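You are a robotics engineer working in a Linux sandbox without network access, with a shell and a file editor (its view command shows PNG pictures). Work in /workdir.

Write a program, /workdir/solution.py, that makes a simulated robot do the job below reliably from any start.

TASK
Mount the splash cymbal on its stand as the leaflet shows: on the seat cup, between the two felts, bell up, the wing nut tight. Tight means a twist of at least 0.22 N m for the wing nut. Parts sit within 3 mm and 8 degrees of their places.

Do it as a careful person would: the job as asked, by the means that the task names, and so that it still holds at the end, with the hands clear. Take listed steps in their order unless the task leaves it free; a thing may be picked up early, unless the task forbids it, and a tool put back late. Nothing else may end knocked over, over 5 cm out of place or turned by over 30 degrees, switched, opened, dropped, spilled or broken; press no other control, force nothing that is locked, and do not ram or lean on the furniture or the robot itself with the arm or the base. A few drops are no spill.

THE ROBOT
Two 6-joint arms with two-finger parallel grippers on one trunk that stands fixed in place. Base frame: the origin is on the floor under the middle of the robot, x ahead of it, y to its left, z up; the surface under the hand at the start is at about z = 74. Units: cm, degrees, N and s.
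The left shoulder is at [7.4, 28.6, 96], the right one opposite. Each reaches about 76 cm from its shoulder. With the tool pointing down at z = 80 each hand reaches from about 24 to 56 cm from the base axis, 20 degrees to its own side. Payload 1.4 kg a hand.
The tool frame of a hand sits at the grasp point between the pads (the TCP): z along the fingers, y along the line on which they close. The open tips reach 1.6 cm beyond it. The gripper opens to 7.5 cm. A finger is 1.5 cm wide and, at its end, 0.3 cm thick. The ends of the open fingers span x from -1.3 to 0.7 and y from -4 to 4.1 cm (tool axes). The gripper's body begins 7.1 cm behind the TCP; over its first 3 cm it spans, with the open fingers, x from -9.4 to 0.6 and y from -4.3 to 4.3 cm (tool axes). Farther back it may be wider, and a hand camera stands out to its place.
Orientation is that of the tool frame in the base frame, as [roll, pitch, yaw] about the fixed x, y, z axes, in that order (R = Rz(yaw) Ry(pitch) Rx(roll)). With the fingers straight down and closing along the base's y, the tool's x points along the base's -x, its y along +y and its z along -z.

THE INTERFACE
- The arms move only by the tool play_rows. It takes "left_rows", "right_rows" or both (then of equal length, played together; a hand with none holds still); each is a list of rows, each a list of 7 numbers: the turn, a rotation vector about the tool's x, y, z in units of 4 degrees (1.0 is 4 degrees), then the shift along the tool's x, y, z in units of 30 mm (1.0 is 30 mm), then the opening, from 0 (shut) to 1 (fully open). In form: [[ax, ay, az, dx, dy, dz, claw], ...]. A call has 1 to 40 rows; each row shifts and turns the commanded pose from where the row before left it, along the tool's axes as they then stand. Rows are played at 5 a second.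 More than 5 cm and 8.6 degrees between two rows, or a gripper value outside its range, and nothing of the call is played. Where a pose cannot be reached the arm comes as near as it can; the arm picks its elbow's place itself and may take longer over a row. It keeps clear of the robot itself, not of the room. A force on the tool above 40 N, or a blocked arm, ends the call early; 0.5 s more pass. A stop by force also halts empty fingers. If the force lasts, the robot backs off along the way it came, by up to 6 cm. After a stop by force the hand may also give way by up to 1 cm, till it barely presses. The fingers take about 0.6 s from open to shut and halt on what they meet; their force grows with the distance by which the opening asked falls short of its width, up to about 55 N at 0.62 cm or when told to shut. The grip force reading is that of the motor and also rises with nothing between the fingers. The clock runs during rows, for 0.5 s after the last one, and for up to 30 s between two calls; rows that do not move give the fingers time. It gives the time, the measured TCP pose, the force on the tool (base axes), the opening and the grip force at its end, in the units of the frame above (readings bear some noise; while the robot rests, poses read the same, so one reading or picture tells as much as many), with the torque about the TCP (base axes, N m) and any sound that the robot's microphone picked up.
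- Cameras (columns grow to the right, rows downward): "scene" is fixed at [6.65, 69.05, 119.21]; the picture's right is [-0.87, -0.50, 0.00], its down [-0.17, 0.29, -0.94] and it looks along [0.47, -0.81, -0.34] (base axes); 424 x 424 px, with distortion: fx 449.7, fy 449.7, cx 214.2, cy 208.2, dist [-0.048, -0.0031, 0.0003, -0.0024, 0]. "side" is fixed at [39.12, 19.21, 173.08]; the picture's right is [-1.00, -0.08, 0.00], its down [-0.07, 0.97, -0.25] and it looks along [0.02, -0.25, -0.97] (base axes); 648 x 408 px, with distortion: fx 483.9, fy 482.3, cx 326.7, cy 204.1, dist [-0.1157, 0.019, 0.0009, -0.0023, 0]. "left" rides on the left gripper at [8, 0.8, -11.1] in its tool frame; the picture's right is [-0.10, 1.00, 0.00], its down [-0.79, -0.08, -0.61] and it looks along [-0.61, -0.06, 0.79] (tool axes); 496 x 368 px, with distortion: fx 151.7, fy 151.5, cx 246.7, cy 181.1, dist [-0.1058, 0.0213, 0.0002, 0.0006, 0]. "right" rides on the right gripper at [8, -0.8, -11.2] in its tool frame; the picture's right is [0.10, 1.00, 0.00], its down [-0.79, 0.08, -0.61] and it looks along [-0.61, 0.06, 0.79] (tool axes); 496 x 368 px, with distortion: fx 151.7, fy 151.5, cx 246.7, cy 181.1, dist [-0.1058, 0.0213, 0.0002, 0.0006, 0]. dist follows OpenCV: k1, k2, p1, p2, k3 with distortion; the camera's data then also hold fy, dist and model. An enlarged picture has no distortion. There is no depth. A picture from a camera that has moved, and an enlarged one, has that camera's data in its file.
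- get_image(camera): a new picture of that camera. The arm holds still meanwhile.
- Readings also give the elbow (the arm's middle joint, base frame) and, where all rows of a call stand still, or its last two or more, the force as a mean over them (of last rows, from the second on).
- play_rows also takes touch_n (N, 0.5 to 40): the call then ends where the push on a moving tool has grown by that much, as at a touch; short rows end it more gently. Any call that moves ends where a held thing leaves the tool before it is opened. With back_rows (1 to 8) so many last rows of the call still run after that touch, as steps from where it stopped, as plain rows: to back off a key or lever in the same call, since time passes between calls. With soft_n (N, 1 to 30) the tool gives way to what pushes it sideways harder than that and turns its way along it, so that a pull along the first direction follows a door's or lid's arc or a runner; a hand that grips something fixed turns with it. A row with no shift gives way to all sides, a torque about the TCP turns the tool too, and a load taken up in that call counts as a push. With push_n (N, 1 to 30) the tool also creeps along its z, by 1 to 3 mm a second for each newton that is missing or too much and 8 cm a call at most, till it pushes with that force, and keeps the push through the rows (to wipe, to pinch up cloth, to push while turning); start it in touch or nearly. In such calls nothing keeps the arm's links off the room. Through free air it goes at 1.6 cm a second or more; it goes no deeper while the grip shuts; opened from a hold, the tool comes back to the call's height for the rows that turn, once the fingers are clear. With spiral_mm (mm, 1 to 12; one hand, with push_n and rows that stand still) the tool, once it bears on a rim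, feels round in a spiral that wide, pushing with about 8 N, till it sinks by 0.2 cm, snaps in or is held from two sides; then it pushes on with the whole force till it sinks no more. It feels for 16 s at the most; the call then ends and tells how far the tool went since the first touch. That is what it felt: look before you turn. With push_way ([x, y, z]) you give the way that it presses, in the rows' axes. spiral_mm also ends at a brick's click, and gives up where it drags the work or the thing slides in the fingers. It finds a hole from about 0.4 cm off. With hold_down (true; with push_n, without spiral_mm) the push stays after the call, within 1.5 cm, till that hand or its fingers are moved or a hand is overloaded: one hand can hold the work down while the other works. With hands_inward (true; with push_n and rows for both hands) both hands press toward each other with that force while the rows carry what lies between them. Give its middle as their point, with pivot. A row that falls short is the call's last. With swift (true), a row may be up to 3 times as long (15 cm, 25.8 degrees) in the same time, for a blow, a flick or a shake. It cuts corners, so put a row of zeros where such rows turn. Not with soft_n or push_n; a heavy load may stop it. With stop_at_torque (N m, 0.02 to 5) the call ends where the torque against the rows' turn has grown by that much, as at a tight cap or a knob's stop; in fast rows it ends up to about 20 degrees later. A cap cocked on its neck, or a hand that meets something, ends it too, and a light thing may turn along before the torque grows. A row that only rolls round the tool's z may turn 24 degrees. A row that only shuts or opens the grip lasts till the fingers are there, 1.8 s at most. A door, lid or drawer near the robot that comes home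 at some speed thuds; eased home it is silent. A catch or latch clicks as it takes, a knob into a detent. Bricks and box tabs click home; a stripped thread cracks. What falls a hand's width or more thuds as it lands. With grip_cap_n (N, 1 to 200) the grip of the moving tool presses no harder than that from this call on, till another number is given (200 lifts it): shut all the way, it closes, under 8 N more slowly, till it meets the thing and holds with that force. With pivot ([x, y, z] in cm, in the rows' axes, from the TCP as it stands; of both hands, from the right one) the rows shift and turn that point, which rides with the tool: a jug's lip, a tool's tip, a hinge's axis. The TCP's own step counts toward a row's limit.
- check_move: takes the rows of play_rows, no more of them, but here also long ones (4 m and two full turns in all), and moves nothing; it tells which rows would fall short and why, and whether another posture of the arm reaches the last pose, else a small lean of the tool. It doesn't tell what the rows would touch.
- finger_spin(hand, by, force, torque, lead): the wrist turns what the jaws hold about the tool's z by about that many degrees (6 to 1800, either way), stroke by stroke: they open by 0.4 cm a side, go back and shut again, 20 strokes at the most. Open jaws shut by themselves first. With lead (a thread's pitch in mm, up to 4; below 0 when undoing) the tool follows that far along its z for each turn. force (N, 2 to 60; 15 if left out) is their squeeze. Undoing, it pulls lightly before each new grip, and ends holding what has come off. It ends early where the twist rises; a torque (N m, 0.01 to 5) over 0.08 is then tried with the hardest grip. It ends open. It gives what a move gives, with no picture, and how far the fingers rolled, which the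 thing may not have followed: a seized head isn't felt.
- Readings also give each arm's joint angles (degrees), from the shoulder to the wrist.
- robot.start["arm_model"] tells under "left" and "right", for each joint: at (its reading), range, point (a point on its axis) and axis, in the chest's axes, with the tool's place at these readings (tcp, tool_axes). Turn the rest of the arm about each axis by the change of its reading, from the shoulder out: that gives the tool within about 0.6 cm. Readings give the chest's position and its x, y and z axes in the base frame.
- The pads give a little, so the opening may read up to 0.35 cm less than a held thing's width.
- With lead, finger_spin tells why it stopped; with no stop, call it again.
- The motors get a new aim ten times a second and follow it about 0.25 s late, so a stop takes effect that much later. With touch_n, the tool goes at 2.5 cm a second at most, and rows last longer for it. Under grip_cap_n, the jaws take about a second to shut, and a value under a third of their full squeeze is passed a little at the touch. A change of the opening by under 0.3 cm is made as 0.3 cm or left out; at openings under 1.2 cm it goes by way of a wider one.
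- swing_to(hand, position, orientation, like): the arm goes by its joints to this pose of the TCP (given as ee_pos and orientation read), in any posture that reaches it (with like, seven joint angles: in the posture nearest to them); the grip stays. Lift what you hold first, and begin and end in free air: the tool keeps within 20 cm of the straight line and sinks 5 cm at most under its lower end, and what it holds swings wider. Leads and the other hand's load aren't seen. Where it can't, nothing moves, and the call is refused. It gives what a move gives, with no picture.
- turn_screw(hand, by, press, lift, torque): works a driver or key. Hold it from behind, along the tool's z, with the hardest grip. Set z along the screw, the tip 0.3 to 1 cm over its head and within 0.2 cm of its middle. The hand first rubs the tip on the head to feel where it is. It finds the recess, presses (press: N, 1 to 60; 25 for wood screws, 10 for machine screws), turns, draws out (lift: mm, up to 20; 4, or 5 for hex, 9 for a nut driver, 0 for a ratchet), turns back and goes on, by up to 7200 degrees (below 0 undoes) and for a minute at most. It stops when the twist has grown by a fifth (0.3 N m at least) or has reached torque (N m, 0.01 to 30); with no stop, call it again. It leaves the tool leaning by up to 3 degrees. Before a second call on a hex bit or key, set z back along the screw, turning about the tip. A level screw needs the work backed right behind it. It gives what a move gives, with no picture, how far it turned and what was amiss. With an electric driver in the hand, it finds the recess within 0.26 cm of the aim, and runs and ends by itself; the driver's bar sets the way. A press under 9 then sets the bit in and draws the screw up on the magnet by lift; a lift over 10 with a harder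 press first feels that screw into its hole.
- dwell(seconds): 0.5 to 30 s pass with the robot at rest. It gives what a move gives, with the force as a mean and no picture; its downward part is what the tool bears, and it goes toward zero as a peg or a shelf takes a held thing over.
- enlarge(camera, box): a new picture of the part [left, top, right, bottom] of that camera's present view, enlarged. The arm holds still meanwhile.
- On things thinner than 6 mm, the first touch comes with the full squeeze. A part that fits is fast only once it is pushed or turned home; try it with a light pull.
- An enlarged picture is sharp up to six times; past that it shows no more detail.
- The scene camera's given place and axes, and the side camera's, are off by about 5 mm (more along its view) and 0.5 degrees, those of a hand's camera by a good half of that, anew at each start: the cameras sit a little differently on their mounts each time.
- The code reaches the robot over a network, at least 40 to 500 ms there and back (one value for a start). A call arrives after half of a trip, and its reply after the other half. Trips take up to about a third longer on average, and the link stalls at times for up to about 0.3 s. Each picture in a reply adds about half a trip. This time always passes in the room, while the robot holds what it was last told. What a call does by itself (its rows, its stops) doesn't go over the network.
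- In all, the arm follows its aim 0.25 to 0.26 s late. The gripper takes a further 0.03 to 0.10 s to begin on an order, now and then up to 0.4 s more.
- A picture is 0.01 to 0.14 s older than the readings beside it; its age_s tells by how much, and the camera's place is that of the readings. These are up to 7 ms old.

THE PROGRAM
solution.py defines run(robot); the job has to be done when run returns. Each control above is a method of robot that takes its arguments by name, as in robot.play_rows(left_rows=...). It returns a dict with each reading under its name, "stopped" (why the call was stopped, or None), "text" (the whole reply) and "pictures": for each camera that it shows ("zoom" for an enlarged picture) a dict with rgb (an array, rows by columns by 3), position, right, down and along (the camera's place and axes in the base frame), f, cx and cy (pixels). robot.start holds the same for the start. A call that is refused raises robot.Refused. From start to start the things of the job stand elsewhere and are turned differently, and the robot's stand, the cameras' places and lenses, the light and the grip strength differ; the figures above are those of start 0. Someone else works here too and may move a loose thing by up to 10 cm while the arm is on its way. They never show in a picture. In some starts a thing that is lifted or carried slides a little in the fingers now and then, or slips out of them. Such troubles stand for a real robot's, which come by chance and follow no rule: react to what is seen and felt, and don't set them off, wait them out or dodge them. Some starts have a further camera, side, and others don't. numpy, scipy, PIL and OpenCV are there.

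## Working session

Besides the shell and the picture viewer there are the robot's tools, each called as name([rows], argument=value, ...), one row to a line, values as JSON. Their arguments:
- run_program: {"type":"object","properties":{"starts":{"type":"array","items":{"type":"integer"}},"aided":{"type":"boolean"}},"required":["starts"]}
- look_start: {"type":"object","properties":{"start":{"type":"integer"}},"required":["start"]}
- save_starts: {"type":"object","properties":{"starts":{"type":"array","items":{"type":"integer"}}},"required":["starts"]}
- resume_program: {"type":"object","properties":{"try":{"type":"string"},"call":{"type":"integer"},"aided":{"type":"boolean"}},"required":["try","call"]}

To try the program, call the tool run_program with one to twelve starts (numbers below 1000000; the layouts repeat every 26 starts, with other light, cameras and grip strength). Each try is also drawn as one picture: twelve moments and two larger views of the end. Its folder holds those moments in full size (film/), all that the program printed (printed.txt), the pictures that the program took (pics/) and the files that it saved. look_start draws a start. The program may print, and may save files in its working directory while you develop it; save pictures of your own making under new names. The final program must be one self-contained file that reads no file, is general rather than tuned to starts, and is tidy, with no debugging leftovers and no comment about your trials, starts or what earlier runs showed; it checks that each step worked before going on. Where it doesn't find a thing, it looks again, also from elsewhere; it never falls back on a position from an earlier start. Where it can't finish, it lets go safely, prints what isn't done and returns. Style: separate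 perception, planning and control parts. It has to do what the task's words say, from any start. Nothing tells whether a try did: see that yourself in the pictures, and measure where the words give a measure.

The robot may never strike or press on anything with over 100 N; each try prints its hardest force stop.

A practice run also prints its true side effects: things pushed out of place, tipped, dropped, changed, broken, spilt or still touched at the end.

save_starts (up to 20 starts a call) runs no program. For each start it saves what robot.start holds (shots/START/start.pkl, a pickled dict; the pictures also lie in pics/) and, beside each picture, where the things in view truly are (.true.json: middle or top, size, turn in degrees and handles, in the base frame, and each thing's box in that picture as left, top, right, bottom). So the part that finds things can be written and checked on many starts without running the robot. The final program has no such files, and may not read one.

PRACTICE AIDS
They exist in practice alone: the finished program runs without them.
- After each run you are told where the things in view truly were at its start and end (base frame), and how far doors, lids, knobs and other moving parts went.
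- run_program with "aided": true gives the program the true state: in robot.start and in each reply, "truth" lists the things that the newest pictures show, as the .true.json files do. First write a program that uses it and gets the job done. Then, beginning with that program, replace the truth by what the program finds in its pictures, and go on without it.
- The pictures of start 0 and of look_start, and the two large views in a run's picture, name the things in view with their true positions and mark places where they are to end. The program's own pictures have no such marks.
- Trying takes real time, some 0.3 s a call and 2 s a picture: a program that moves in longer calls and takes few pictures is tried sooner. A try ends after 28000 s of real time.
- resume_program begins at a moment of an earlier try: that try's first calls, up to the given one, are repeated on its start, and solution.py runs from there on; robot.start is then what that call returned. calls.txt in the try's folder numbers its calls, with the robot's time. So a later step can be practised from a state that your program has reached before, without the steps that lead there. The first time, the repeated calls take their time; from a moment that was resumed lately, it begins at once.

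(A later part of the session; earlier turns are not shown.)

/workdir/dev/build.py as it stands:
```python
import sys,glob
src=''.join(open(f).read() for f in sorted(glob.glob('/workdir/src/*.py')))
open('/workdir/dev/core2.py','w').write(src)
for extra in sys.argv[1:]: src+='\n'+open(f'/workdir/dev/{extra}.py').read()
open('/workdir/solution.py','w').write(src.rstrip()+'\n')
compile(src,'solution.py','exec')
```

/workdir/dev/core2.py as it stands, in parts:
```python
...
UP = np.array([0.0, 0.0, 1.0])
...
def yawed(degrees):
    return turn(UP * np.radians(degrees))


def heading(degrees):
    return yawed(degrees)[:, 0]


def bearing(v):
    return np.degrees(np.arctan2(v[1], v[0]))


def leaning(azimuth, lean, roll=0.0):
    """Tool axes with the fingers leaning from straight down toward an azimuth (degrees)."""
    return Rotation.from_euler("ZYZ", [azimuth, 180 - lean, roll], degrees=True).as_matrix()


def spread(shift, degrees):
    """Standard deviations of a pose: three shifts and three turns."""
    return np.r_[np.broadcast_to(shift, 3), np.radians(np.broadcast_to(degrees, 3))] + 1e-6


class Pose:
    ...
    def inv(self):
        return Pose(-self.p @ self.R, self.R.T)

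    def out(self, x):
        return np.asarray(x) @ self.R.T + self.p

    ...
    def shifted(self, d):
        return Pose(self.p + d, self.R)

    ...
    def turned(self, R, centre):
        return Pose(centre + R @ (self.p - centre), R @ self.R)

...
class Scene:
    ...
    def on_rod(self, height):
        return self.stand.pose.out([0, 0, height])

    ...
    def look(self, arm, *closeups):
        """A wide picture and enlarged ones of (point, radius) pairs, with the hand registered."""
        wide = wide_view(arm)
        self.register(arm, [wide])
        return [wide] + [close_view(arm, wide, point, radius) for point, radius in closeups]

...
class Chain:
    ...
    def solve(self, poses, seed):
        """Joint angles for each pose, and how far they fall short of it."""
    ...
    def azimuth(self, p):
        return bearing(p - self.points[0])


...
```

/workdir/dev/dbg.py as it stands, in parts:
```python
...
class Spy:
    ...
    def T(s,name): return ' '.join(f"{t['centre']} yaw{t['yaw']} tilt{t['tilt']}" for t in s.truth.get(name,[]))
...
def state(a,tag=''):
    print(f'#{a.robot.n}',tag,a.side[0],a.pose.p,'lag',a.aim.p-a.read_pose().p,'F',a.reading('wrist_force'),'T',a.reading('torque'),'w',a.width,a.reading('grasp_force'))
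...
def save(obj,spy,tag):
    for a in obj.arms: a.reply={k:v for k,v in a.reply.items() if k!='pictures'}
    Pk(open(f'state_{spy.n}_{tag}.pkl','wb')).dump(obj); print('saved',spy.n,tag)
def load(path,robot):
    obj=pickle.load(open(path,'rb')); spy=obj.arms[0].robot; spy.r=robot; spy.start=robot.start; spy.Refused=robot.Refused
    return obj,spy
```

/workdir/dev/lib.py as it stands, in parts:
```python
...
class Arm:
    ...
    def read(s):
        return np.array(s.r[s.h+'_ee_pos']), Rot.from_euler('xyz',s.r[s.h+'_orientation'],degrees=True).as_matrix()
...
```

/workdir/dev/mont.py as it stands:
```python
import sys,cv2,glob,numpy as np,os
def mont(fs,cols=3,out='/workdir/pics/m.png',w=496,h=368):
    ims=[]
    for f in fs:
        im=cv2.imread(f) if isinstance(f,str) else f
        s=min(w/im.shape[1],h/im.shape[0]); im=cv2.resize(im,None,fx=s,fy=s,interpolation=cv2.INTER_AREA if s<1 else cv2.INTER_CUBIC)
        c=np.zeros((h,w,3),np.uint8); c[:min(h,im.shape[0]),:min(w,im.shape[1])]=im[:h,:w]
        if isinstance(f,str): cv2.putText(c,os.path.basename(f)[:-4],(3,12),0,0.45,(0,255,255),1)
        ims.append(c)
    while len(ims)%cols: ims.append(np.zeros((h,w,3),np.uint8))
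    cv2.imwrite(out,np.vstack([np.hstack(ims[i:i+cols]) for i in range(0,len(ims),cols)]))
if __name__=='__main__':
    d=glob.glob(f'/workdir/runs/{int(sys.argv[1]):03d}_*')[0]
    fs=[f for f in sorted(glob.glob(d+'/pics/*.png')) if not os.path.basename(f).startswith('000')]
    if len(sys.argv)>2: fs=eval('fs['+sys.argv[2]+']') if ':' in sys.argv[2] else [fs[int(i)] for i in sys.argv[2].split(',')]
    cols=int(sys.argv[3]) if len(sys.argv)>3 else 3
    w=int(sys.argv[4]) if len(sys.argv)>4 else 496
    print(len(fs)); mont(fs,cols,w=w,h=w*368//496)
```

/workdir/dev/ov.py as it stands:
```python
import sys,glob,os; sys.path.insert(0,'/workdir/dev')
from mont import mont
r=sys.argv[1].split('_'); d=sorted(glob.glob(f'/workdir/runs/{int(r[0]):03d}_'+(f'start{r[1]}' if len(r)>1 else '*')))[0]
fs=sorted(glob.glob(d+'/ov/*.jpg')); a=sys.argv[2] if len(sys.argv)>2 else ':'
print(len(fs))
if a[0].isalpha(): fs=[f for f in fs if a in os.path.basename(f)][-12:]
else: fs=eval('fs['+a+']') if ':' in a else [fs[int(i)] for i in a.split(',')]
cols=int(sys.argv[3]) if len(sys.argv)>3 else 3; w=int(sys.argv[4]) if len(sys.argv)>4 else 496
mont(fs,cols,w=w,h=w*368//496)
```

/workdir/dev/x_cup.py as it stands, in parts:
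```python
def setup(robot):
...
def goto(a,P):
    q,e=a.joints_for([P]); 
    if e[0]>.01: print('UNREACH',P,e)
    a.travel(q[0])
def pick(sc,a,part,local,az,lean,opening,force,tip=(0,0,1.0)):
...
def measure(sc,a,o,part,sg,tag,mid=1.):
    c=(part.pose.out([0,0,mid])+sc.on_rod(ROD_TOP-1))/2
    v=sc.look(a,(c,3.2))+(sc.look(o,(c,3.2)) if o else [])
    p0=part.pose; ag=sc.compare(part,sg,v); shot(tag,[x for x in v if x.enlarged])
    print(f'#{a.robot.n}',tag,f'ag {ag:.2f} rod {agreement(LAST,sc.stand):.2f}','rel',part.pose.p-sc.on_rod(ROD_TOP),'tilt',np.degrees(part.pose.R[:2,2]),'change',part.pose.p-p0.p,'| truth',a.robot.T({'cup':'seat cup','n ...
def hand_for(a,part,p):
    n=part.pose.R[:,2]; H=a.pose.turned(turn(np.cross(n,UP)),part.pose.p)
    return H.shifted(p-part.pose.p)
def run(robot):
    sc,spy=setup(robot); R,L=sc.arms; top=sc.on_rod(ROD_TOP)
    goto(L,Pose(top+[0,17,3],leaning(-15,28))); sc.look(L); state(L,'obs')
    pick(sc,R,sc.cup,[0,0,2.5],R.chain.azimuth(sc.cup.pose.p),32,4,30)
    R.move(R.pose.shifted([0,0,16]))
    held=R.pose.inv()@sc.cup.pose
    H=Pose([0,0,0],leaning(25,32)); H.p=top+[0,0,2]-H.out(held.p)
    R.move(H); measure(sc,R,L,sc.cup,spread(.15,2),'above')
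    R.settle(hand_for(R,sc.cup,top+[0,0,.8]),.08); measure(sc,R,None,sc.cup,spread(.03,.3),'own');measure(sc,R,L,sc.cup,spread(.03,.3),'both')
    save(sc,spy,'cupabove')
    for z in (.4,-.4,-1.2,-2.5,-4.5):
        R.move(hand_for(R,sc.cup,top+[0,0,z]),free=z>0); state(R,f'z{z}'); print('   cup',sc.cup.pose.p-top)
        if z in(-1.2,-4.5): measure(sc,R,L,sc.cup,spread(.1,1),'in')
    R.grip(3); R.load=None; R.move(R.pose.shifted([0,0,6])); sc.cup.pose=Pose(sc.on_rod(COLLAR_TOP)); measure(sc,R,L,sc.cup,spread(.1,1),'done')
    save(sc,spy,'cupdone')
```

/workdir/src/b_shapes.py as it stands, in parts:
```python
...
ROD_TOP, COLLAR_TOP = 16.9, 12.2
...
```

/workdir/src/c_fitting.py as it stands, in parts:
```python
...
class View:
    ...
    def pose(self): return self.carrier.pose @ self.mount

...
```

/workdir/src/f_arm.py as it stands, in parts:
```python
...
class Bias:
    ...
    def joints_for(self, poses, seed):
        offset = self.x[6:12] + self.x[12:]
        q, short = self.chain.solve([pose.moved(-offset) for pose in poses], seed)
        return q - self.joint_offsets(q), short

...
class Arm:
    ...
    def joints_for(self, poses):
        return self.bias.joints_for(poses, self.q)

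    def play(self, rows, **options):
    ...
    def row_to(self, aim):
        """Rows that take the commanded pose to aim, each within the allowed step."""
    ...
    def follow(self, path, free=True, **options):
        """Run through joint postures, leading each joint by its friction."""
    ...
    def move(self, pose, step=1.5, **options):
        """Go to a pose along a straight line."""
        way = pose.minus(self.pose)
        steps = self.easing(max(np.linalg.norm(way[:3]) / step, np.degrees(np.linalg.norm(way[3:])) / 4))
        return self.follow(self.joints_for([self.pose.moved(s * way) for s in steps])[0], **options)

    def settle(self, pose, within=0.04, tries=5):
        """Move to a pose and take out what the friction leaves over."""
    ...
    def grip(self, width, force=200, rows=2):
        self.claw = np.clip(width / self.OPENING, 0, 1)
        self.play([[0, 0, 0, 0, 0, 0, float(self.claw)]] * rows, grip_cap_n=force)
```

View /workdir/pics/m.png

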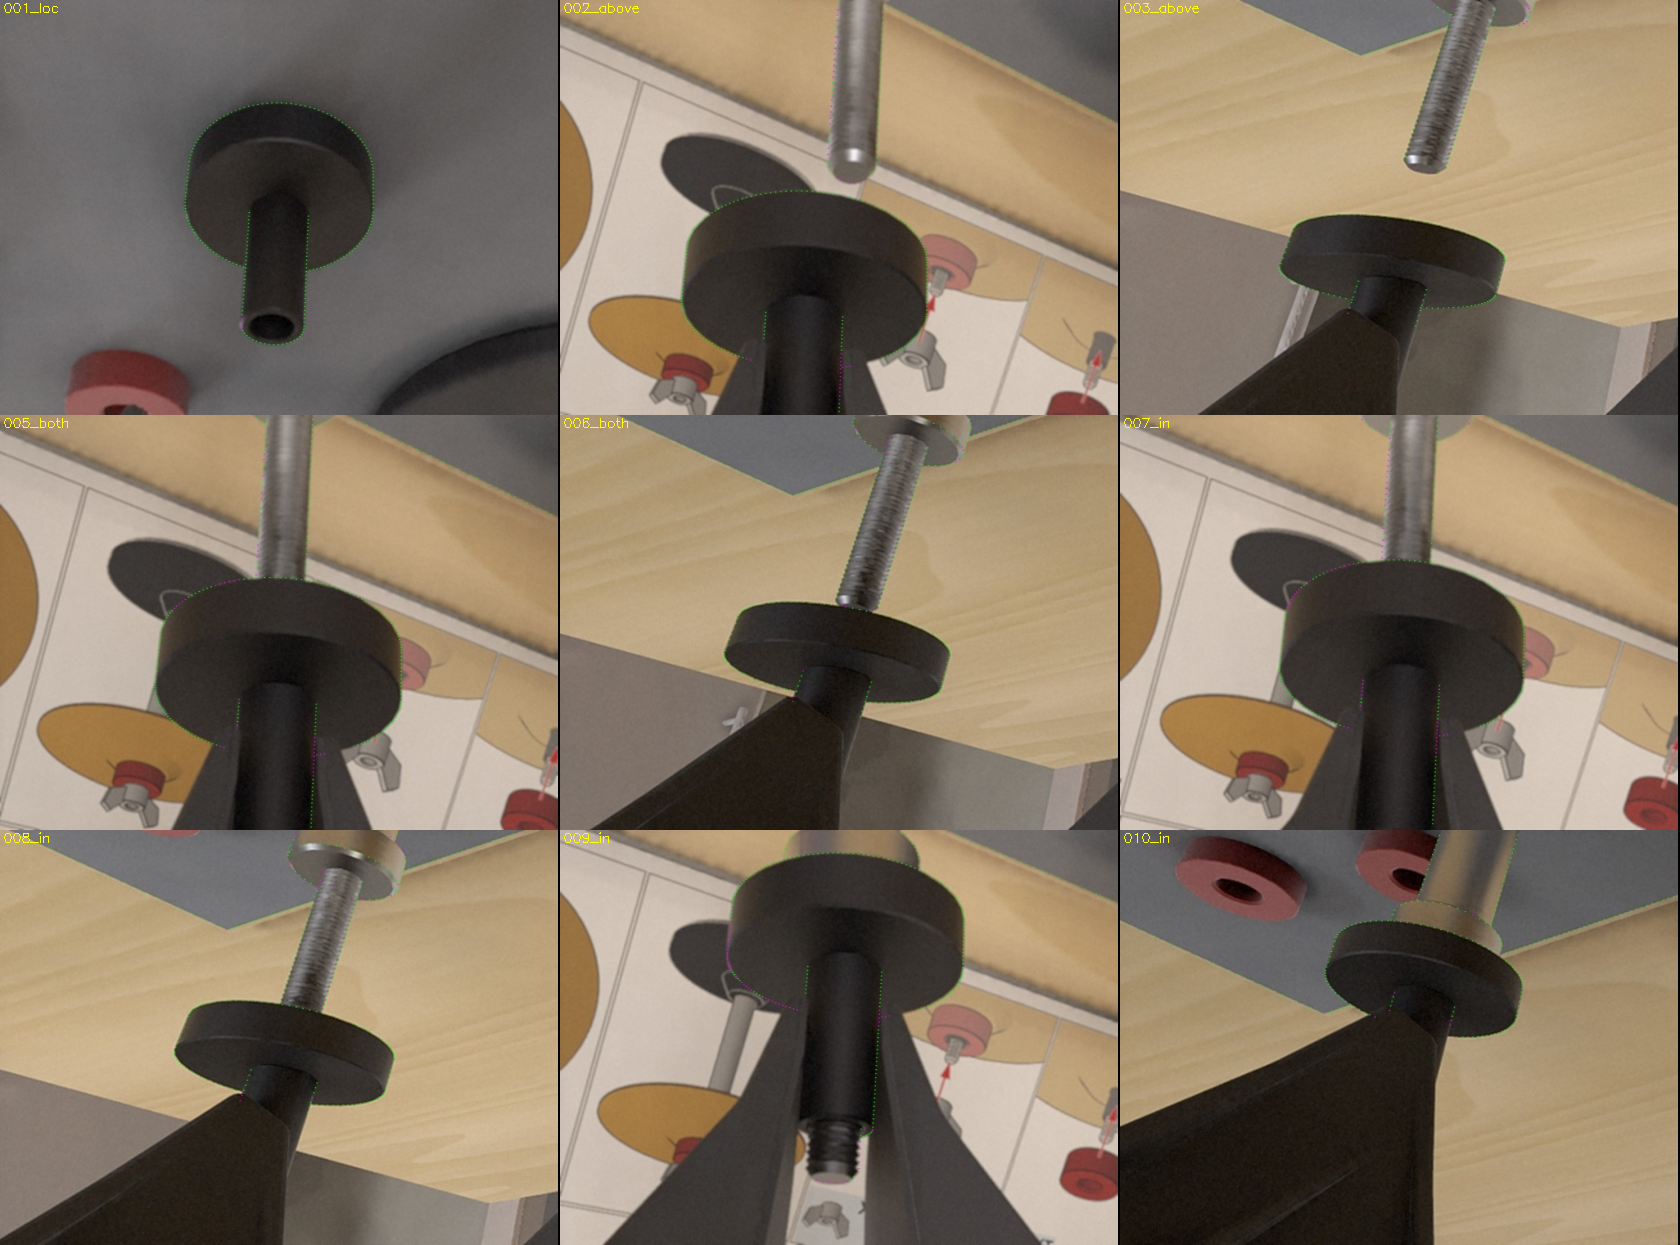

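```bash
cd /workdir; python3 - <<'E'
s=open('dev/x_cup.py').read()
open('dev/x_base.py','w').write(s[:s.index('def run(robot)')]+'''
def over(sc,R,L,part,az=25,lean=32):
    top=sc.on_rod(ROD_TOP)
    R.move(R.pose.shifted([0,0,97-R.pose.p[2]]))
    held=R.pose.inv()@part.pose
    H=Pose([0,0,0],leaning(az,lean)); H.p=top+[0,0,2]-H.out(held.p)
    R.move(H); measure(sc,R,L,part,spread(.2,2),'above',.6)
    R.settle(hand_for(R,part,top+[0,0,1.2]),.08); R.move(hand_for(R,part,top+[0,0,.5])); measure(sc,R,L,part,spread(.03,.3),'both',.6)
def down(sc,R,part,zs):
    top=sc.on_rod(ROD_TOP)
    for z in zs:
        R.move(hand_for(R,part,top+[0,0,z]),free=False); state(R,f'z{z}'); print('     ',part.name,part.pose.p-top)
''')
E
cat > dev/x_felt.py <<'E'
def run(robot):
    sc,spy=setup(robot); R,L=sc.arms; top=sc.on_rod(ROD_TOP)
    goto(L,Pose(top+[0,17,3],leaning(-15,28))); sc.look(L); state(L,'obs')
    pick(sc,R,sc.cup,[0,0,2.5],R.chain.azimuth(sc.cup.pose.p),32,4,30)
    over(sc,R,L,sc.cup); down(sc,R,sc.cup,(-.6,-1.4,-2.5,-4.5))
    R.grip(3); R.load=None; R.move(R.pose.shifted([0,0,8])); sc.cup.pose=Pose(sc.on_rod(COLLAR_TOP))
    for f,zs in zip(sc.felts,[(-.6,-1.4,-2,-3,-3.8),(-.6,-1.4,-2,-2.7)]):
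        pick(sc,R,f,[0,0,1.0],R.chain.azimuth(f.pose.p),32,6,10)
        over(sc,R,L,f); down(sc,R,f,zs); measure(sc,R,L,f,spread(.1,1),'in')
        R.grip(6); R.load=None; R.move(R.pose.shifted([0,0,7])); measure(sc,R,L,f,spread(.1,1),'done')
    save(sc,spy,'felts')
    n=sc.nut; yaw=bearing(n.pose.R[:,0]); az=(yaw+90-20+90)%180-90+20
    pick(sc,R,n,[0,0,1.9],az,32,6.5,25)
    over(sc,R,L,n,az=60); save(sc,spy,'nutabove')
E
python3 dev/build.py dbg x_base x_felt
```

```text
(no output)
```

run_program(starts=[0], aided=true)

```text
start 0: the program ran to its end; ended at 186 s after 138 calls; force stops 0; side effects: splash nut is still touched; picture: runs/010_start0/film.png
truly, at the start (base frame, cm): seat cup middle [40.5, -15.5, 76.7], turned -90.0 degrees; cymbal felt middle [50.0, -15.5, 75.5], turned -90.0 degrees; splash cymbal middle [45.0, 15.0, 80.4], turned -90.0 degrees; cymbal felt middle [47.8, -22.2, 75.5], turned -54.0 degrees; wing nut middle [40.0, -24.0, 76.1], turned -65.0 degrees; cymbal stand middle [45.0, -3.0, 83.3], turned -90.0 degrees; grey parts board middle [45.0, -3.0, 77.8], turned -90.0 degrees
truly, at the end (base frame, cm): seat cup middle [45.0, -3.0, 88.9], turned -88.0 degrees; cymbal felt middle [53.3, -21.3, 75.5], turned -95.0 degrees; splash cymbal middle [45.0, 15.0, 80.4], turned -90.0 degrees; cymbal felt middle [45.0, -3.0, 88.6], turned -56.0 degrees; wing nut middle [44.9, -3.0, 93.2], turned -30.0 degrees; cymbal stand middle [45.0, -3.0, 83.3], turned -90.0 degrees; grey parts board middle [45.0, -3.0, 77.8], turned -90.0 degrees; leaflet middle [72.9, 7.7, 87.3], turned -91.0 degrees
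 [ 0.05 -0.16  0.1 ] | truth [53.3, -21.3, 75.5] yaw-95.0 tilt0 [47.8, -22.2, 75.5] yaw-54.0 tilt0
locate 0.7633587786259542 [ 0.09 -0.    0.  ]
#86 at grasp r [ 47.28 -22.24  76.72] lag [-0.36 -0.24 -0.52] F [1.0, 0.5, 0.5] T [-0.01, 0.06, -0.01] w 6.05 0.1
  want [ 47.37 -22.3   76.75]
#87 gripped r [ 47.33 -22.23  76.65] lag [-0.41 -0.25 -0.45] F [-2.9, -0.8, 1.8] T [0.01, -0.05, 0.01] w 3.07 7.2
#88 lifted r [ 47.48 -22.31  81.72] lag [ 0.47 -0.01  1.03] F [-0.7, -1.0, -1.4] T [-0.01, 0.01, -0.02] w 3.07 7.0
#94 above ag 0.55 rod 0.90 rel [ 0.25 -0.38  1.85] tilt [ 0.3  -0.84] change [ 0.1  -0.15 -0.04] | truth [53.3, -21.3, 75.5] yaw-95.0 tilt0 [45.2, -3.2, 94.3] yaw-40.0 tilt1
#102 both ag 0.52 rod 0.91 rel [-0.06  0.13  0.52] tilt [ 0.19 -0.33] change [ 0.03  0.   -0.04] | truth [53.3, -21.3, 75.5] yaw-95.0 tilt0 [44.9, -2.7, 92.9] yaw-40.0 tilt1
#103 z-0.6 r [44.47 -3.02 92.95] lag [-0.18 -0.18 -0.68] F [0.3, -0.5, 0.3] T [0.02, -0.02, -0.03] w 3.07 6.7
      felt [ 0.05  0.02 -0.59]
#104 z-1.4 r [44.51 -2.99 92.44] lag [-0.23 -0.21 -0.97] F [0.3, 0.2, 3.8] T [0.0, 0.06, -0.03] w 3.07 6.5
      felt [ 0.09  0.04 -1.11]
#105 z-2 r [44.53 -2.93 92.39] lag [-0.33 -0.17 -1.52] F [-0.5, -0.1, 8.4] T [-0.02, 0.09, -0.03] w 3.07 6.5
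      felt [ 0.12  0.11 -1.15]
#106 z-2.7 r [44.76 -2.97 92.22] lag [-0.5  -0.25 -2.04] F [-1.3, -1.0, 8.0] T [-0.06, 0.03, 0.01] w 3.07 6.1
      felt [ 0.38  0.06 -1.32]
#110 in ag 0.50 rod 0.91 rel [ 0.15  0.13 -1.11] tilt [2.45 2.02] change [-0.21  0.05  0.13] | truth [53.3, -21.3, 75.5] yaw-95.0 tilt0 [45.2, -2.8, 91.2] yaw-42.0 tilt6
#116 done ag 0.12 rod 0.86 rel [-0.14 -0.02 -2.23] tilt [2.76 1.56] change [-0.07 -0.04 -0.1 ] | truth [53.3, -21.3, 75.5] yaw-95.0 tilt0 [45.0, -3.0, 88.6] yaw-56.0 tilt0
saved 116 felts
locate 0.7206896551724138 [ 0.07  0.04 -0.  ]
#124 at grasp r [ 39.55 -24.21  77.6 ] lag [-0.38 -0.13 -0.31] F [0.8, -0.8, 0.5] T [-0.02, 0.04, 0.01] w 6.46 0.0
  want [ 39.59 -24.18  77.64]
#125 gripped r [ 39.5  -24.25  77.5 ] lag [-0.33 -0.09 -0.21] F [-0.6, -0.7, 2.3] T [0.02, 0.02, -0.01] w 4.49 22.1
#126 lifted r [ 39.56 -24.24  82.45] lag [0.47 0.   0.89] F [-0.5, -1.4, -1.3] T [0.01, -0.04, 0.02] w 4.49 22.4
#132 above ag 0.81 rod 0.88 rel [ 0.27 -0.27  2.1 ] tilt [-1.37 -1.13] change [ 0.2  -0.01 -0.07] | truth [45.3, -3.2, 95.1] yaw-30.0 tilt1
#138 both ag 0.76 rod 0.91 rel [-0.13 -0.05  0.25] tilt [0.41 0.27] change [-0.01 -0.03 -0.  ] | truth [44.9, -3.0, 93.2] yaw-30.0 tilt2
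saved 138 nutabove
```

```bash
cd /workdir; cat runs/010_start0/printed.txt | cut -c1-220
```

```text
True True 0.9555555555555556
#3 survey l [29.29 18.05 99.12] lag [0.09 0.24 0.06] F [0.2, -1.2, 0.6] T [-0.01, 0.0, 0.02] w 7.49 0.0
True True 0.9685534591194969
#6 survey r [ 29.46 -17.91  99.37] lag [-0.03 -0.08  0.  ] F [0.9, 0.5, 0.5] T [0.02, 0.02, 0.02] w 7.49 0.3
#8 obs l [45.12 13.93 95.09] lag [ 0.55 -0.14 -0.07] F [-1.6, -0.4, -0.3] T [0.01, 0.02, -0.01] w 7.49 0.1
locate 1.0 [0.01 0.   0.03]
#16 at grasp r [ 39.95 -15.78  78.25] lag [-0.21 -0.09 -0.47] F [0.2, -0.7, 1.0] T [-0.04, -0.01, 0.01] w 4.01 0.1
  want [ 40.02 -15.7   78.28]
#17 gripped r [ 39.97 -15.82  78.24] lag [-0.23 -0.04 -0.46] F [-0.4, 0.4, 2.0] T [0.02, 0.04, 0.01] w 1.1 26.1
#18 lifted r [ 40.02 -15.83  83.04] lag [0.37 0.26 0.8 ] F [-0.2, 0.2, 0.4] T [-0.03, -0.01, 0.04] w 1.1 26.4
#24 above ag 0.98 rod 0.87 rel [0.24 0.03 1.95] tilt [0.13 0.04] change [ 0.11 -0.11 -0.05] | truth [45.3, -3.0, 95.5] yaw-87.0 tilt0
#34 both ag 0.93 rod 0.86 rel [-0.01  0.06  0.45] tilt [0.19 0.1 ] change [ 0.02 -0.02 -0.01] | truth [45.0, -3.0, 93.9] yaw-87.0 tilt0
#35 z-0.6 r [44.41 -3.29 94.62] lag [-0.   -0.15  0.49] F [1.7, 1.6, 0.7] T [0.0, 0.01, 0.02] w 1.1 26.7
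      cup [-0.01 -0.01 -0.53]
#36 z-1.4 r [44.4  -3.3  93.75] lag [-0.03 -0.18 -0.7 ] F [0.6, 0.2, 1.0] T [-0.03, 0.05, -0.05] w 1.1 26.6
      cup [-0.02 -0.02 -1.39]
#37 z-2.5 r [44.38 -3.25 92.65] lag [-0.09 -0.15 -0.7 ] F [-0.1, 0.0, -0.6] T [-0.03, 0.03, -0.02] w 1.1 26.1
      cup [-0.06  0.03 -2.5 ]
#38 z-4.5 r [44.41 -3.29 90.77] lag [-0.17 -0.13 -0.82] F [0.6, 1.3, 0.6] T [-0.04, 0.04, -0.03] w 1.1 26.2
      cup [-0.01  0.   -4.37]
locate 0.0 [ 0.05 -0.05  0.  ]
#49 at grasp r [ 49.47 -15.75  76.7 ] lag [-0.38 -0.15 -0.76] F [0.0, 0.5, 0.4] T [-0.03, 0.03, 0.02] w 6.0 0.0
  want [ 49.55 -15.71  76.75]
#50 gripped r [ 49.47 -15.64  76.64] lag [-0.38 -0.26 -0.7 ] F [0.6, -0.5, 1.8] T [-0.04, -0.03, -0.02] w 0.02 0.1
#51 lifted r [ 49.53 -15.7   81.57] lag [0.46 0.09 1.06] F [0.2, 0.1, -1.7] T [-0.02, -0.03, 0.01] w 0.02 0.1
#57 above ag 0.14 rod 0.86 rel [ 0.18 -0.07  1.74] tilt [3.78 0.7 ] change [ 0.08  0.02 -0.18] | truth [53.3, -21.3, 75.5] yaw-95.0 tilt0 [47.8, -22.2, 75.5] yaw-54.0 tilt0
#63 both ag 0.08 rod 0.86 rel [0.04 0.02 0.12] tilt [0.42 0.03] change [ 0.03 -0.   -0.06] | truth [53.3, -21.3, 75.5] yaw-95.0 tilt0 [47.8, -22.2, 75.5] yaw-54.0 tilt0
#64 z-0.6 r [44.39 -3.15 93.57] lag [-0.18 -0.11  0.14] F [1.7, 0.5, 3.7] T [-0.04, 0.05, 0.0] w 0.02 0.0
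      felt [ 0.09  0.11 -0.09]
#65 z-1.4 r [44.5  -3.12 93.46] lag [-0.39 -0.22 -1.89] F [-1.3, -0.8, 7.3] T [-0.04, 0.06, 0.02] w 0.02 0.0
      felt [ 0.22  0.15 -0.19]
#66 z-2 r [44.74 -3.09 93.4 ] lag [-0.6  -0.3  -2.43] F [-4.3, -1.1, 11.7] T [-0.07, 0.12, -0.02] w 0.02 0.0
      felt [ 0.48  0.19 -0.24]
#67 z-3 r [45.4  -2.42 92.35] lag [-1.39 -0.85 -2.37] F [0.0, -0.2, 4.0] T [-0.07, 0.04, 0.01] w 0.02 0.3
      felt [ 1.2   0.9  -1.27]
#68 z-3.8 r [45.62 -2.39 92.1 ] lag [-1.85 -1.26 -3.1 ] F [0.9, 0.4, 5.4] T [-0.04, 0.04, 0.01] w 0.02 0.4
      felt [ 1.43  0.94 -1.5 ]
#72 in ag 0.09 rod 0.82 rel [ 1.57  1.06 -1.24] tilt [-3.32 -0.85] change [0.11 0.01 0.12] | truth [53.3, -21.3, 75.5] yaw-95.0 tilt0 [47.8, -22.2, 75.5] yaw-54.0 tilt0
#78 done ag 0.08 rod 0.91 rel [ 0.16  0.   -3.57] tilt [0.98 1.71] change [ 0.05 -0.16  0.1 ] | truth [53.3, -21.3, 75.5] yaw-95.0 tilt0 [47.8, -22.2, 75.5] yaw-54.0 tilt0
locate 0.7633587786259542 [ 0.09 -0.    0.  ]
#86 at grasp r [ 47.28 -22.24  76.72] lag [-0.36 -0.24 -0.52] F [1.0, 0.5, 0.5] T [-0.01, 0.06, -0.01] w 6.05 0.1
  want [ 47.37 -22.3   76.75]
#87 gripped r [ 47.33 -22.23  76.65] lag [-0.41 -0.25 -0.45] F [-2.9, -0.8, 1.8] T [0.01, -0.05, 0.01] w 3.07 7.2
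#88 lifted r [ 47.48 -22.31  81.72] lag [ 0.47 -0.01  1.03] F [-0.7, -1.0, -1.4] T [-0.01, 0.01, -0.02] w 3.07 7.0
#94 above ag 0.55 rod 0.90 rel [ 0.25 -0.38  1.85] tilt [ 0.3  -0.84] change [ 0.1  -0.15 -0.04] | truth [53.3, -21.3, 75.5] yaw-95.0 tilt0 [45.2, -3.2, 94.3] yaw-40.0 tilt1
#102 both ag 0.52 rod 0.91 rel [-0.06  0.13  0.52] tilt [ 0.19 -0.33] change [ 0.03  0.   -0.04] | truth [53.3, -21.3, 75.5] yaw-95.0 tilt0 [44.9, -2.7, 92.9] yaw-40.0 tilt1
#103 z-0.6 r [44.47 -3.02 92.95] lag [-0.18 -0.18 -0.68] F [0.3, -0.5, 0.3] T [0.02, -0.02, -0.03] w 3.07 6.7
      felt [ 0.05  0.02 -0.59]
#104 z-1.4 r [44.51 -2.99 92.44] lag [-0.23 -0.21 -0.97] F [0.3, 0.2, 3.8] T [0.0, 0.06, -0.03] w 3.07 6.5
      felt [ 0.09  0.04 -1.11]
#105 z-2 r [44.53 -2.93 92.39] lag [-0.33 -0.17 -1.52] F [-0.5, -0.1, 8.4] T [-0.02, 0.09, -0.03] w 3.07 6.5
      felt [ 0.12  0.11 -1.15]
#106 z-2.7 r [44.76 -2.97 92.22] lag [-0.5  -0.25 -2.04] F [-1.3, -1.0, 8.0] T [-0.06, 0.03, 0.01] w 3.07 6.1
      felt [ 0.38  0.06 -1.32]
#110 in ag 0.50 rod 0.91 rel [ 0.15  0.13 -1.11] tilt [2.45 2.02] change [-0.21  0.05  0.13] | truth [53.3, -21.3, 75.5] yaw-95.0 tilt0 [45.2, -2.8, 91.2] yaw-42.0 tilt6
#116 done ag 0.12 rod 0.86 rel [-0.14 -0.02 -2.23] tilt [2.76 1.56] change [-0.07 -0.04 -0.1 ] | truth [53.3, -21.3, 75.5] yaw-95.0 tilt0 [45.0, -3.0, 88.6] yaw-56.0 tilt0
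saved 116 felts
locate 0.7206896551724138 [ 0.07  0.04 -0.  ]
#124 at grasp r [ 39.55 -24.21  77.6 ] lag [-0.38 -0.13 -0.31] F [0.8, -0.8, 0.5] T [-0.02, 0.04, 0.01] w 6.46 0.0
  want [ 39.59 -24.18  77.64]
#125 gripped r [ 39.5  -24.25  77.5 ] lag [-0.33 -0.09 -0.21] F [-0.6, -0.7, 2.3] T [0.02, 0.02, -0.01] w 4.49 22.1
#126 lifted r [ 39.56 -24.24  82.45] lag [0.47 0.   0.89] F [-0.5, -1.4, -1.3] T [0.01, -0.04, 0.02] w 4.49 22.4
#132 above ag 0.81 rod 0.88 rel [ 0.27 -0.27  2.1 ] tilt [-1.37 -1.13] change [ 0.2  -0.01 -0.07] | truth [45.3, -3.2, 95.1] yaw-30.0 tilt1
#138 both ag 0.76 rod 0.91 rel [-0.13 -0.05  0.25] tilt [0.41 0.27] change [-0.01 -0.03 -0.  ] | truth [44.9, -3.0, 93.2] yaw-30.0 tilt2
saved 138 nutabove
```

```bash
cd /workdir; ls runs/010_start0/ov | tr '\n' ' '; python3 dev/ov.py 10 14,15,16,17,18,20,23,26,27 3 560
```

```text
001_loc.jpg 002_above.jpg 003_above.jpg 004_both.jpg 005_both.jpg 006_loc.jpg 007_above.jpg 008_above.jpg 009_both.jpg 010_both.jpg 011_in.jpg 012_in.jpg 013_done.jpg 014_done.jpg 015_loc.jpg 016_above.jpg 017_above.jpg 018_both.jpg 019_both.jpg 020_in.jpg 021_in.jpg 022_done.jpg 023_done.jpg 024_loc.jpg 025_above.jpg 026_above.jpg 027_both.jpg 028_both.jpg 28
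```

View /workdir/pics/m.png

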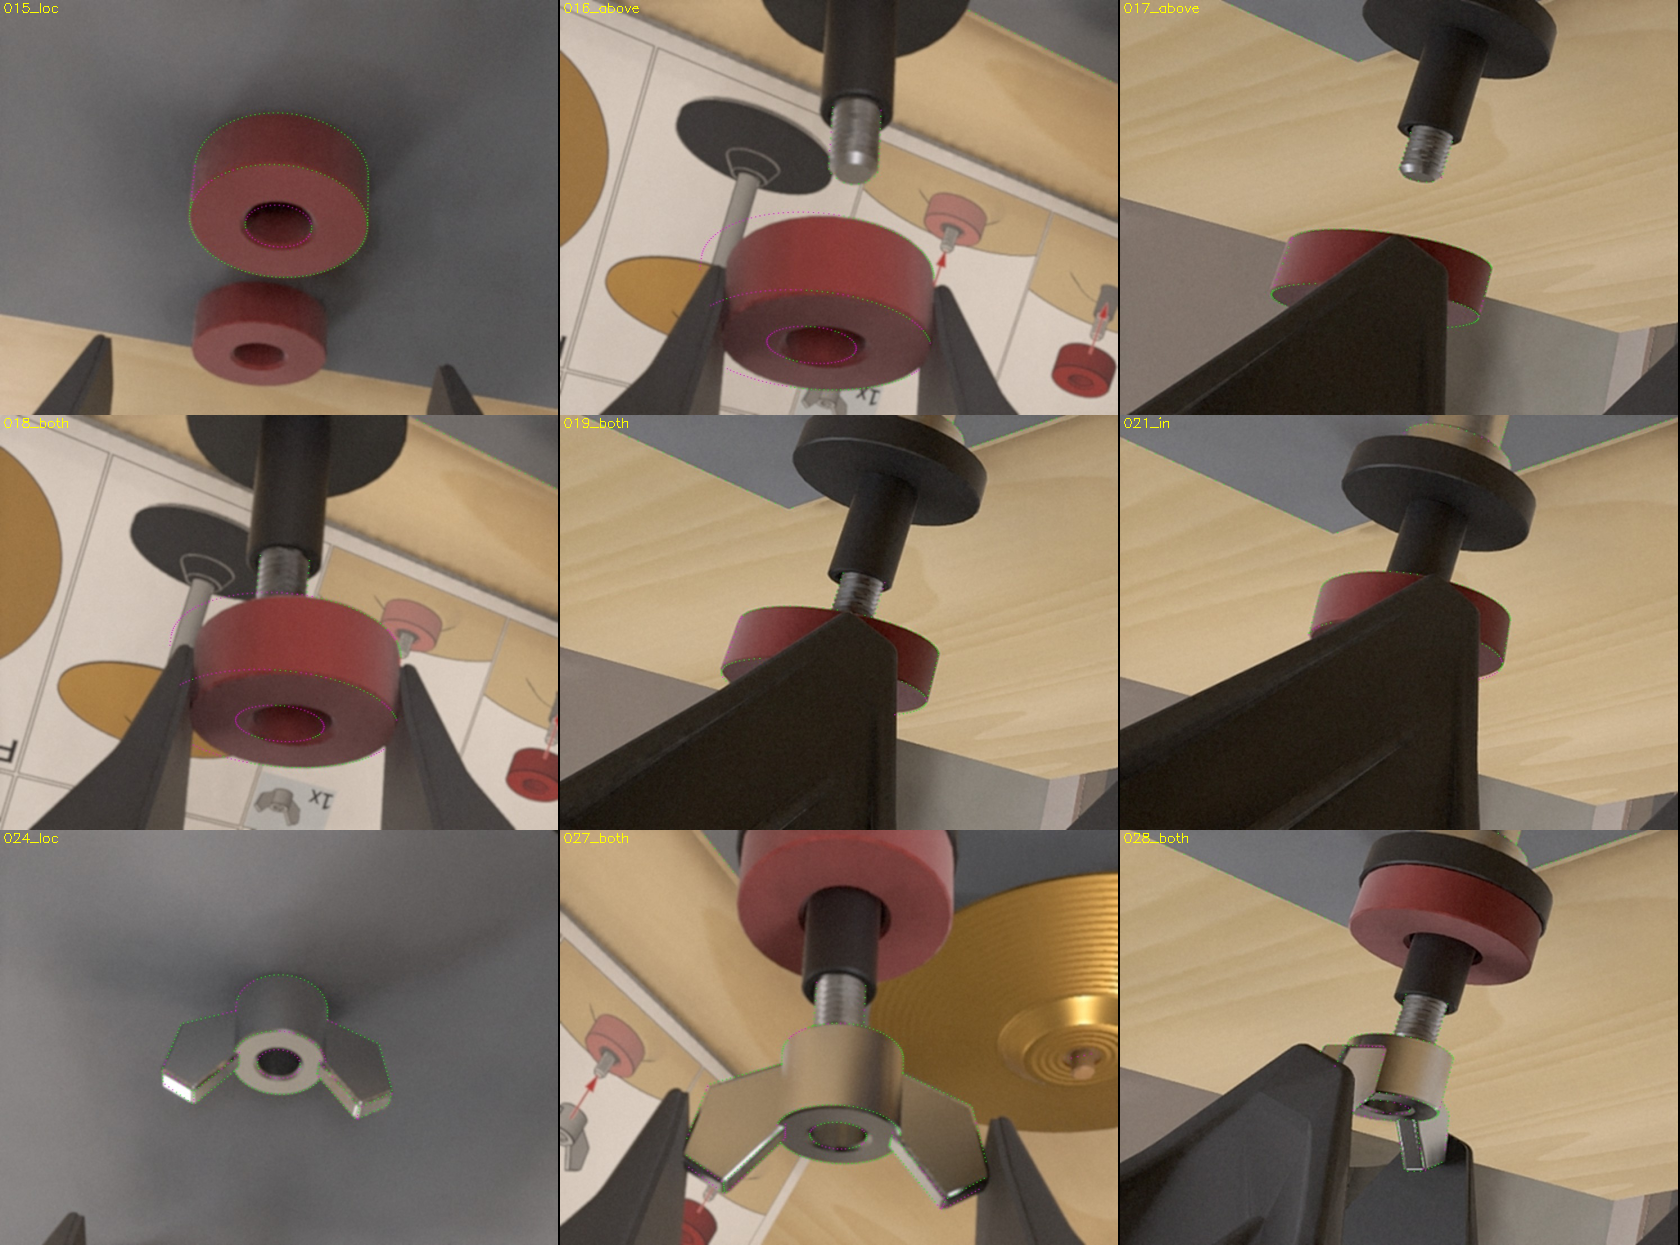

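```bash
cd /workdir; cat >> dev/x_base.py <<'E'
def swivel(a,centre,deg,dz=0,step=6,**k):
    P=a.pose; n=int(abs(deg)/step)+2
    return a.follow(a.joints_for([P.turned(yawed(deg*s),centre).shifted([0,0,dz*min(1,4*s)]) for s in np.linspace(0,1,n+1)[1:]])[0],free=False,**k)
def tr(a,name='wing nut'):
    a.robot.get_image(camera='left'); print('    truth',a.robot.T(name),'| stand',a.robot.T('cymbal stand'))
E
cat > dev/x_nut.py <<'E'
def run(robot):
    sc,spy=load('/workdir/runs/010_start0/state_138_nutabove.pkl',robot); R,L=sc.arms; top=sc.on_rod(ROD_TOP); n=sc.nut
    R.settle(hand_for(R,n,top+[0,0,.7]),.05); down(sc,R,n,(-.2,-.5)); tr(R)
    for k in range(4):
        swivel(R,top,-18,-.2); state(R,'turn'); print('   nut',n.pose.p-top); tr(R)
    measure(sc,R,L,n,spread(.1,1),'turned')
    save(sc,spy,'turned')
    for k in range(2):
        R.move(R.pose.shifted([0,0,.5]),free=False); state(R,'pull'); print('   nut',n.pose.p-top); tr(R)
E
python3 dev/build.py dbg x_base x_nut
```

```text
(no output)
```

resume_program(try="010_start0", call=138, aided=true)

```text
start 0: the program ran to its end; ended at 209 s after 24 calls; force stops 0; side effects: splash nut is still touched; picture: runs/011_start0/film.png
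truly, at the start (base frame, cm): seat cup middle [40.5, -15.5, 76.7], turned -90.0 degrees; cymbal felt middle [50.0, -15.5, 75.5], turned -90.0 degrees; splash cymbal middle [45.0, 15.0, 80.4], turned -90.0 degrees; cymbal felt middle [47.8, -22.2, 75.5], turned -54.0 degrees; wing nut middle [40.0, -24.0, 76.1], turned -65.0 degrees; cymbal stand middle [45.0, -3.0, 83.3], turned -90.0 degrees; grey parts board middle [45.0, -3.0, 77.8], turned -90.0 degrees
truly, at the end (base frame, cm): seat cup middle [45.0, -3.0, 88.9], turned -88.0 degrees; cymbal felt middle [53.3, -21.3, 75.5], turned -95.0 degrees; splash cymbal middle [45.0, 15.0, 80.4], turned -90.0 degrees; cymbal felt middle [45.0, -3.0, 88.6], turned -56.0 degrees; wing nut middle [45.0, -3.0, 92.6], turned -100.0 degrees; cymbal stand middle [45.0, -3.0, 83.3], turned -90.0 degrees; grey parts board middle [45.0, -3.0, 77.8], turned -90.0 degrees; leaflet middle [72.9, 7.7, 87.3], turned -91.0 degrees
#144 z-0.2 r [44.64 -3.52 94.42] lag [-0.14 -0.11 -0.58] F [-0.7, -0.2, 0.3] T [-0.01, 0.04, 0.0] w 4.49 21.2
      nut [-0.02  0.09 -0.07]
#145 z-0.5 r [44.73 -3.66 94.41] lag [-0.08 -0.08  0.25] F [1.1, 0.9, 1.1] T [-0.02, 0.0, 0.0] w 4.49 21.8
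      nut [ 0.09 -0.06 -0.07]
    truth [45.0, -2.9, 92.8] yaw-30.0 tilt2 | stand [45.0, -3.0, 83.3] yaw-90.0 tilt0
#147 turn r [44.49 -3.45 94.22] lag [-0.1  -0.    0.66] F [2.5, 1.1, 0.0] T [-0.07, 0.03, 0.03] w 4.49 21.6
   nut [ 0.01  0.03 -0.26]
    truth [45.0, -3.0, 92.6] yaw-47.0 tilt0 | stand [45.0, -3.0, 83.3] yaw-90.0 tilt0
#149 turn r [44.39 -3.25 94.18] lag [ 0.02  0.16 -0.15] F [-2.3, -1.8, -1.6] T [0.0, -0.07, 0.03] w 4.49 21.6
   nut [ 0.04  0.06 -0.3 ]
    truth [45.0, -3.0, 92.6] yaw-65.0 tilt0 | stand [45.0, -3.0, 83.3] yaw-90.0 tilt0
#151 turn r [44.36 -3.09 94.13] lag [ 0.03  0.21 -0.14] F [-1.7, -1.9, -0.9] T [0.02, -0.01, 0.06] w 4.49 21.4
   nut [ 0.08  0.01 -0.34]
    truth [45.0, -3.0, 92.6] yaw-83.0 tilt0 | stand [45.0, -3.0, 83.3] yaw-90.0 tilt0
#153 turn r [44.34 -2.92 94.11] lag [ 0.07  0.19 -0.18] F [-2.3, -3.1, -0.7] T [0.0, 0.04, 0.01] w 4.49 21.8
   nut [ 0.07 -0.03 -0.36]
    truth [45.0, -3.0, 92.6] yaw-100.0 tilt0 | stand [45.0, -3.0, 83.3] yaw-90.0 tilt0
#158 turned ag 0.78 rod 0.91 rel [-0.04  0.01 -0.28] tilt [ 1.13 -0.34] change [-0.12 -0.01  0.04] | truth [45.0, -3.0, 92.6] yaw-100.0 tilt0
saved 158 turned
#159 pull r [44.35 -2.89 94.11] lag [0.07 0.18 0.09] F [-2.1, -2.2, -1.5] T [0.01, 0.0, 0.06] w 4.49 21.8
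   nut [-0.05  0.01 -0.27]
    truth [45.0, -3.0, 92.6] yaw-100.0 tilt0 | stand [45.0, -3.0, 83.3] yaw-90.0 tilt0
#161 pull r [44.34 -2.89 94.12] lag [0.07 0.17 0.1 ] F [-1.5, -2.2, -1.9] T [0.02, -0.03, 0.01] w 4.49 21.5
   nut [-0.06  0.01 -0.26]
    truth [45.0, -3.0, 92.6] yaw-100.0 tilt0 | stand [45.0, -3.0, 83.3] yaw-90.0 tilt0
```

```bash
cd /workdir; tail -8 runs/011_start0/calls.txt | cut -c1-200; cat >> dev/x_base.py <<'E'
def push(a,d,n=4,**k):
    P=a.aim; r=a.play([r for s in np.linspace(0,1,n+1)[1:] for r in a.row_to(P.shifted(s*np.array(d)))],**k); a.aim_q=a.chain.solve([a.aim],a.aim_q)[0][0]; return r
def orbit(a,c,r,a0,a1,R,step=20,dz=0,**k):
    ang=np.linspace(a0,a1,int(abs(a1-a0)/step)+2)[1:]
    return a.follow(a.joints_for([Pose(c+r*heading(t)+UP*dz*(t-a0)/(a1-a0),R) for t in ang])[0],free=False,**k)
E
cat > dev/x_nut.py <<'E'
def run(robot):
    sc,spy=load('/workdir/runs/011_start0/state_158_turned.pkl',robot); R,L=sc.arms; top=sc.on_rod(ROD_TOP); n=sc.nut
    for k in range(3):
        push(R,[0,0,.7]); state(R,'pull'); print('   nut',n.pose.p-top); tr(R)
    push(R,[0,0,-2.]); R.grip(7); R.load=None; tr(R); R.move(R.pose.shifted([0,0,4])); measure(sc,R,L,n,spread(.1,1),'free')
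    R.grip(0); Rm=leaning(35,28); tip=Rm@[0.2,0,1.6]
    a0=bearing(n.pose.R[:,0])+90
    goto(R,Pose(top+[0,0,4]+1.7*heading(a0)-tip,Rm)); sc.look(R)
    R.settle(Pose(top+[0,0,1.0]+1.8*heading(a0)-tip,Rm),.1); state(R,'beside'); save(sc,spy,'beside')
    for k in range(8):
        orbit(R,top+[0,0,1.0]-tip,1.8,a0-90*k,a0-90*k-90,Rm); state(R,'orbit'); d=R.pose.p+tip-top; print(f'   tip r {np.hypot(*d[:2]):.2f} a {bearing(d):.0f} z {d[2]:.2f}'); tr(R)
E
python3 dev/build.py dbg x_base x_nut
```

```text
155 204.1 s get_image
156 204.4 s enlarge
157 204.8 s get_image
158 205.1 s enlarge
159 206.6 s play_rows
160 206.8 s get_image
161 208.2 s play_rows
162 208.4 s get_image
```

resume_program(try="011_start0", call=158, aided=true)

```text
start 0: the program ran to its end; ended at 249 s after 38 calls; force stops 0; side effects: splash nut is still touched; picture: runs/012_start0/film.png
truly, at the start (base frame, cm): seat cup middle [40.5, -15.5, 76.7], turned -90.0 degrees; cymbal felt middle [50.0, -15.5, 75.5], turned -90.0 degrees; splash cymbal middle [45.0, 15.0, 80.4], turned -90.0 degrees; cymbal felt middle [47.8, -22.2, 75.5], turned -54.0 degrees; wing nut middle [40.0, -24.0, 76.1], turned -65.0 degrees; cymbal stand middle [45.0, -3.0, 83.3], turned -90.0 degrees; grey parts board middle [45.0, -3.0, 77.8], turned -90.0 degrees
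truly, at the end (base frame, cm): seat cup middle [44.9, -3.0, 88.9], turned -89.0 degrees; cymbal felt middle [53.3, -21.3, 75.5], turned -95.0 degrees; splash cymbal middle [45.0, 15.0, 80.4], turned -90.0 degrees; cymbal felt middle [44.9, -3.0, 88.6], turned -57.0 degrees; wing nut middle [44.9, -3.0, 92.6], turned -165.0 degrees; cymbal stand middle [44.9, -3.0, 83.3], turned -92.0 degrees; grey parts board middle [45.0, -3.0, 77.8], turned -90.0 degrees; leaflet middle [72.9, 7.7, 87.3], turned -91.0 degrees
.11, 0.01] w 4.49 21.7
   nut [-0.1   0.02 -0.17]
    truth [45.0, -2.9, 92.6] yaw-101.0 tilt0 | stand [45.0, -3.0, 83.4] yaw-90.0 tilt0
#163 pull r [44.22 -2.85 94.25] lag [0.22 0.15 1.76] F [-2.1, -3.5, -7.8] T [0.3, -0.12, -0.04] w 4.49 22.1
   nut [-0.27  0.02 -0.15]
    truth [44.9, -2.9, 92.7] yaw-101.0 tilt0 | stand [44.9, -3.0, 83.4] yaw-92.0 tilt0
    truth [44.9, -3.0, 92.6] yaw-101.0 tilt0 | stand [44.9, -3.0, 83.3] yaw-92.0 tilt0
#172 free ag 0.78 rod 0.77 rel [-0.03 -0.02 -0.34] tilt [ 2.06 -0.47] change [ 0.2   0.14 -0.09] | truth [44.9, -3.0, 92.6] yaw-101.0 tilt0
#180 beside r [46.3  -3.62 94.32] lag [-0.11 -0.22  0.53] F [1.5, 1.4, 0.6] T [0.02, -0.01, 0.02] w 0.0 27.4
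saved 180 beside
#181 orbit r [45.01 -4.75 94.66] lag [-0.99 -0.57  0.14] F [2.3, 0.6, 1.0] T [0.04, -0.03, 0.01] w 0.0 27.7
   tip r 1.50 a -71 z 1.36
    truth [44.9, -3.0, 92.6] yaw-104.0 tilt0 | stand [44.9, -3.0, 83.3] yaw-92.0 tilt0
#183 orbit r [43.77 -4.38 94.67] lag [-0.95  1.32 -0.36] F [0.0, -4.3, -0.5] T [-0.02, -0.04, 0.03] w 0.0 27.9
   tip r 1.30 a -126 z 1.37
    truth [44.9, -3.0, 92.6] yaw-138.0 tilt0 | stand [44.9, -3.0, 83.3] yaw-92.0 tilt0
#185 orbit r [44.14 -3.55 94.62] lag [ 0.9   1.79 -0.31] F [-3.0, -4.9, 0.6] T [-0.1, 0.07, -0.01] w 0.0 27.6
   tip r 0.45 a -150 z 1.31
    truth [44.9, -3.0, 92.6] yaw-153.0 tilt0 | stand [44.9, -3.0, 83.3] yaw-92.0 tilt0
#187 orbit r [45.07 -3.26 94.72] lag [ 1.2  -0.73  0.12] F [-0.3, 2.1, 3.4] T [-0.03, 0.02, -0.01] w 0.0 27.6
   tip r 0.54 a 7 z 1.41
    truth [44.9, -3.0, 92.6] yaw-153.0 tilt0 | stand [44.9, -3.0, 83.3] yaw-92.0 tilt0
#189 orbit r [44.32 -4.86 94.21] lag [-0.29 -0.43  0.59] F [1.3, 1.0, 0.1] T [0.02, 0.01, 0.0] w 0.0 28.1
   tip r 1.55 a -98 z 0.90
    truth [44.9, -3.0, 92.6] yaw-154.0 tilt0 | stand [44.9, -3.0, 83.3] yaw-92.0 tilt0
#191 orbit r [43.25 -4.3  94.25] lag [-0.43  1.25  0.06] F [-1.1, -5.0, -0.9] T [0.07, -0.01, 0.02] w 0.0 28.1
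   tip r 1.60 a -143 z 0.94
    truth [44.9, -3.0, 92.6] yaw-154.0 tilt0 | stand [44.9, -3.0, 83.3] yaw-92.0 tilt0
#193 orbit r [44.5  -2.74 94.44] lag [ 0.53  0.98 -0.14] F [-3.9, -3.3, 0.8] T [-0.02, 0.03, -0.03] w 0.0 27.5
   tip r 0.59 a 93 z 1.14
    truth [44.9, -3.0, 92.6] yaw-165.0 tilt0 | stand [44.9, -3.0, 83.3] yaw-92.0 tilt0
#195 orbit r [45.26 -3.1  94.61] lag [ 1.   -0.89  0.24] F [-0.3, 2.2, 3.2] T [-0.02, 0.07, -0.04] w 0.0 27.7
   tip r 0.76 a 17 z 1.30
    truth [44.9, -3.0, 92.6] yaw-165.0 tilt0 | stand [44.9, -3.0, 83.3] yaw-92.0 tilt0
```

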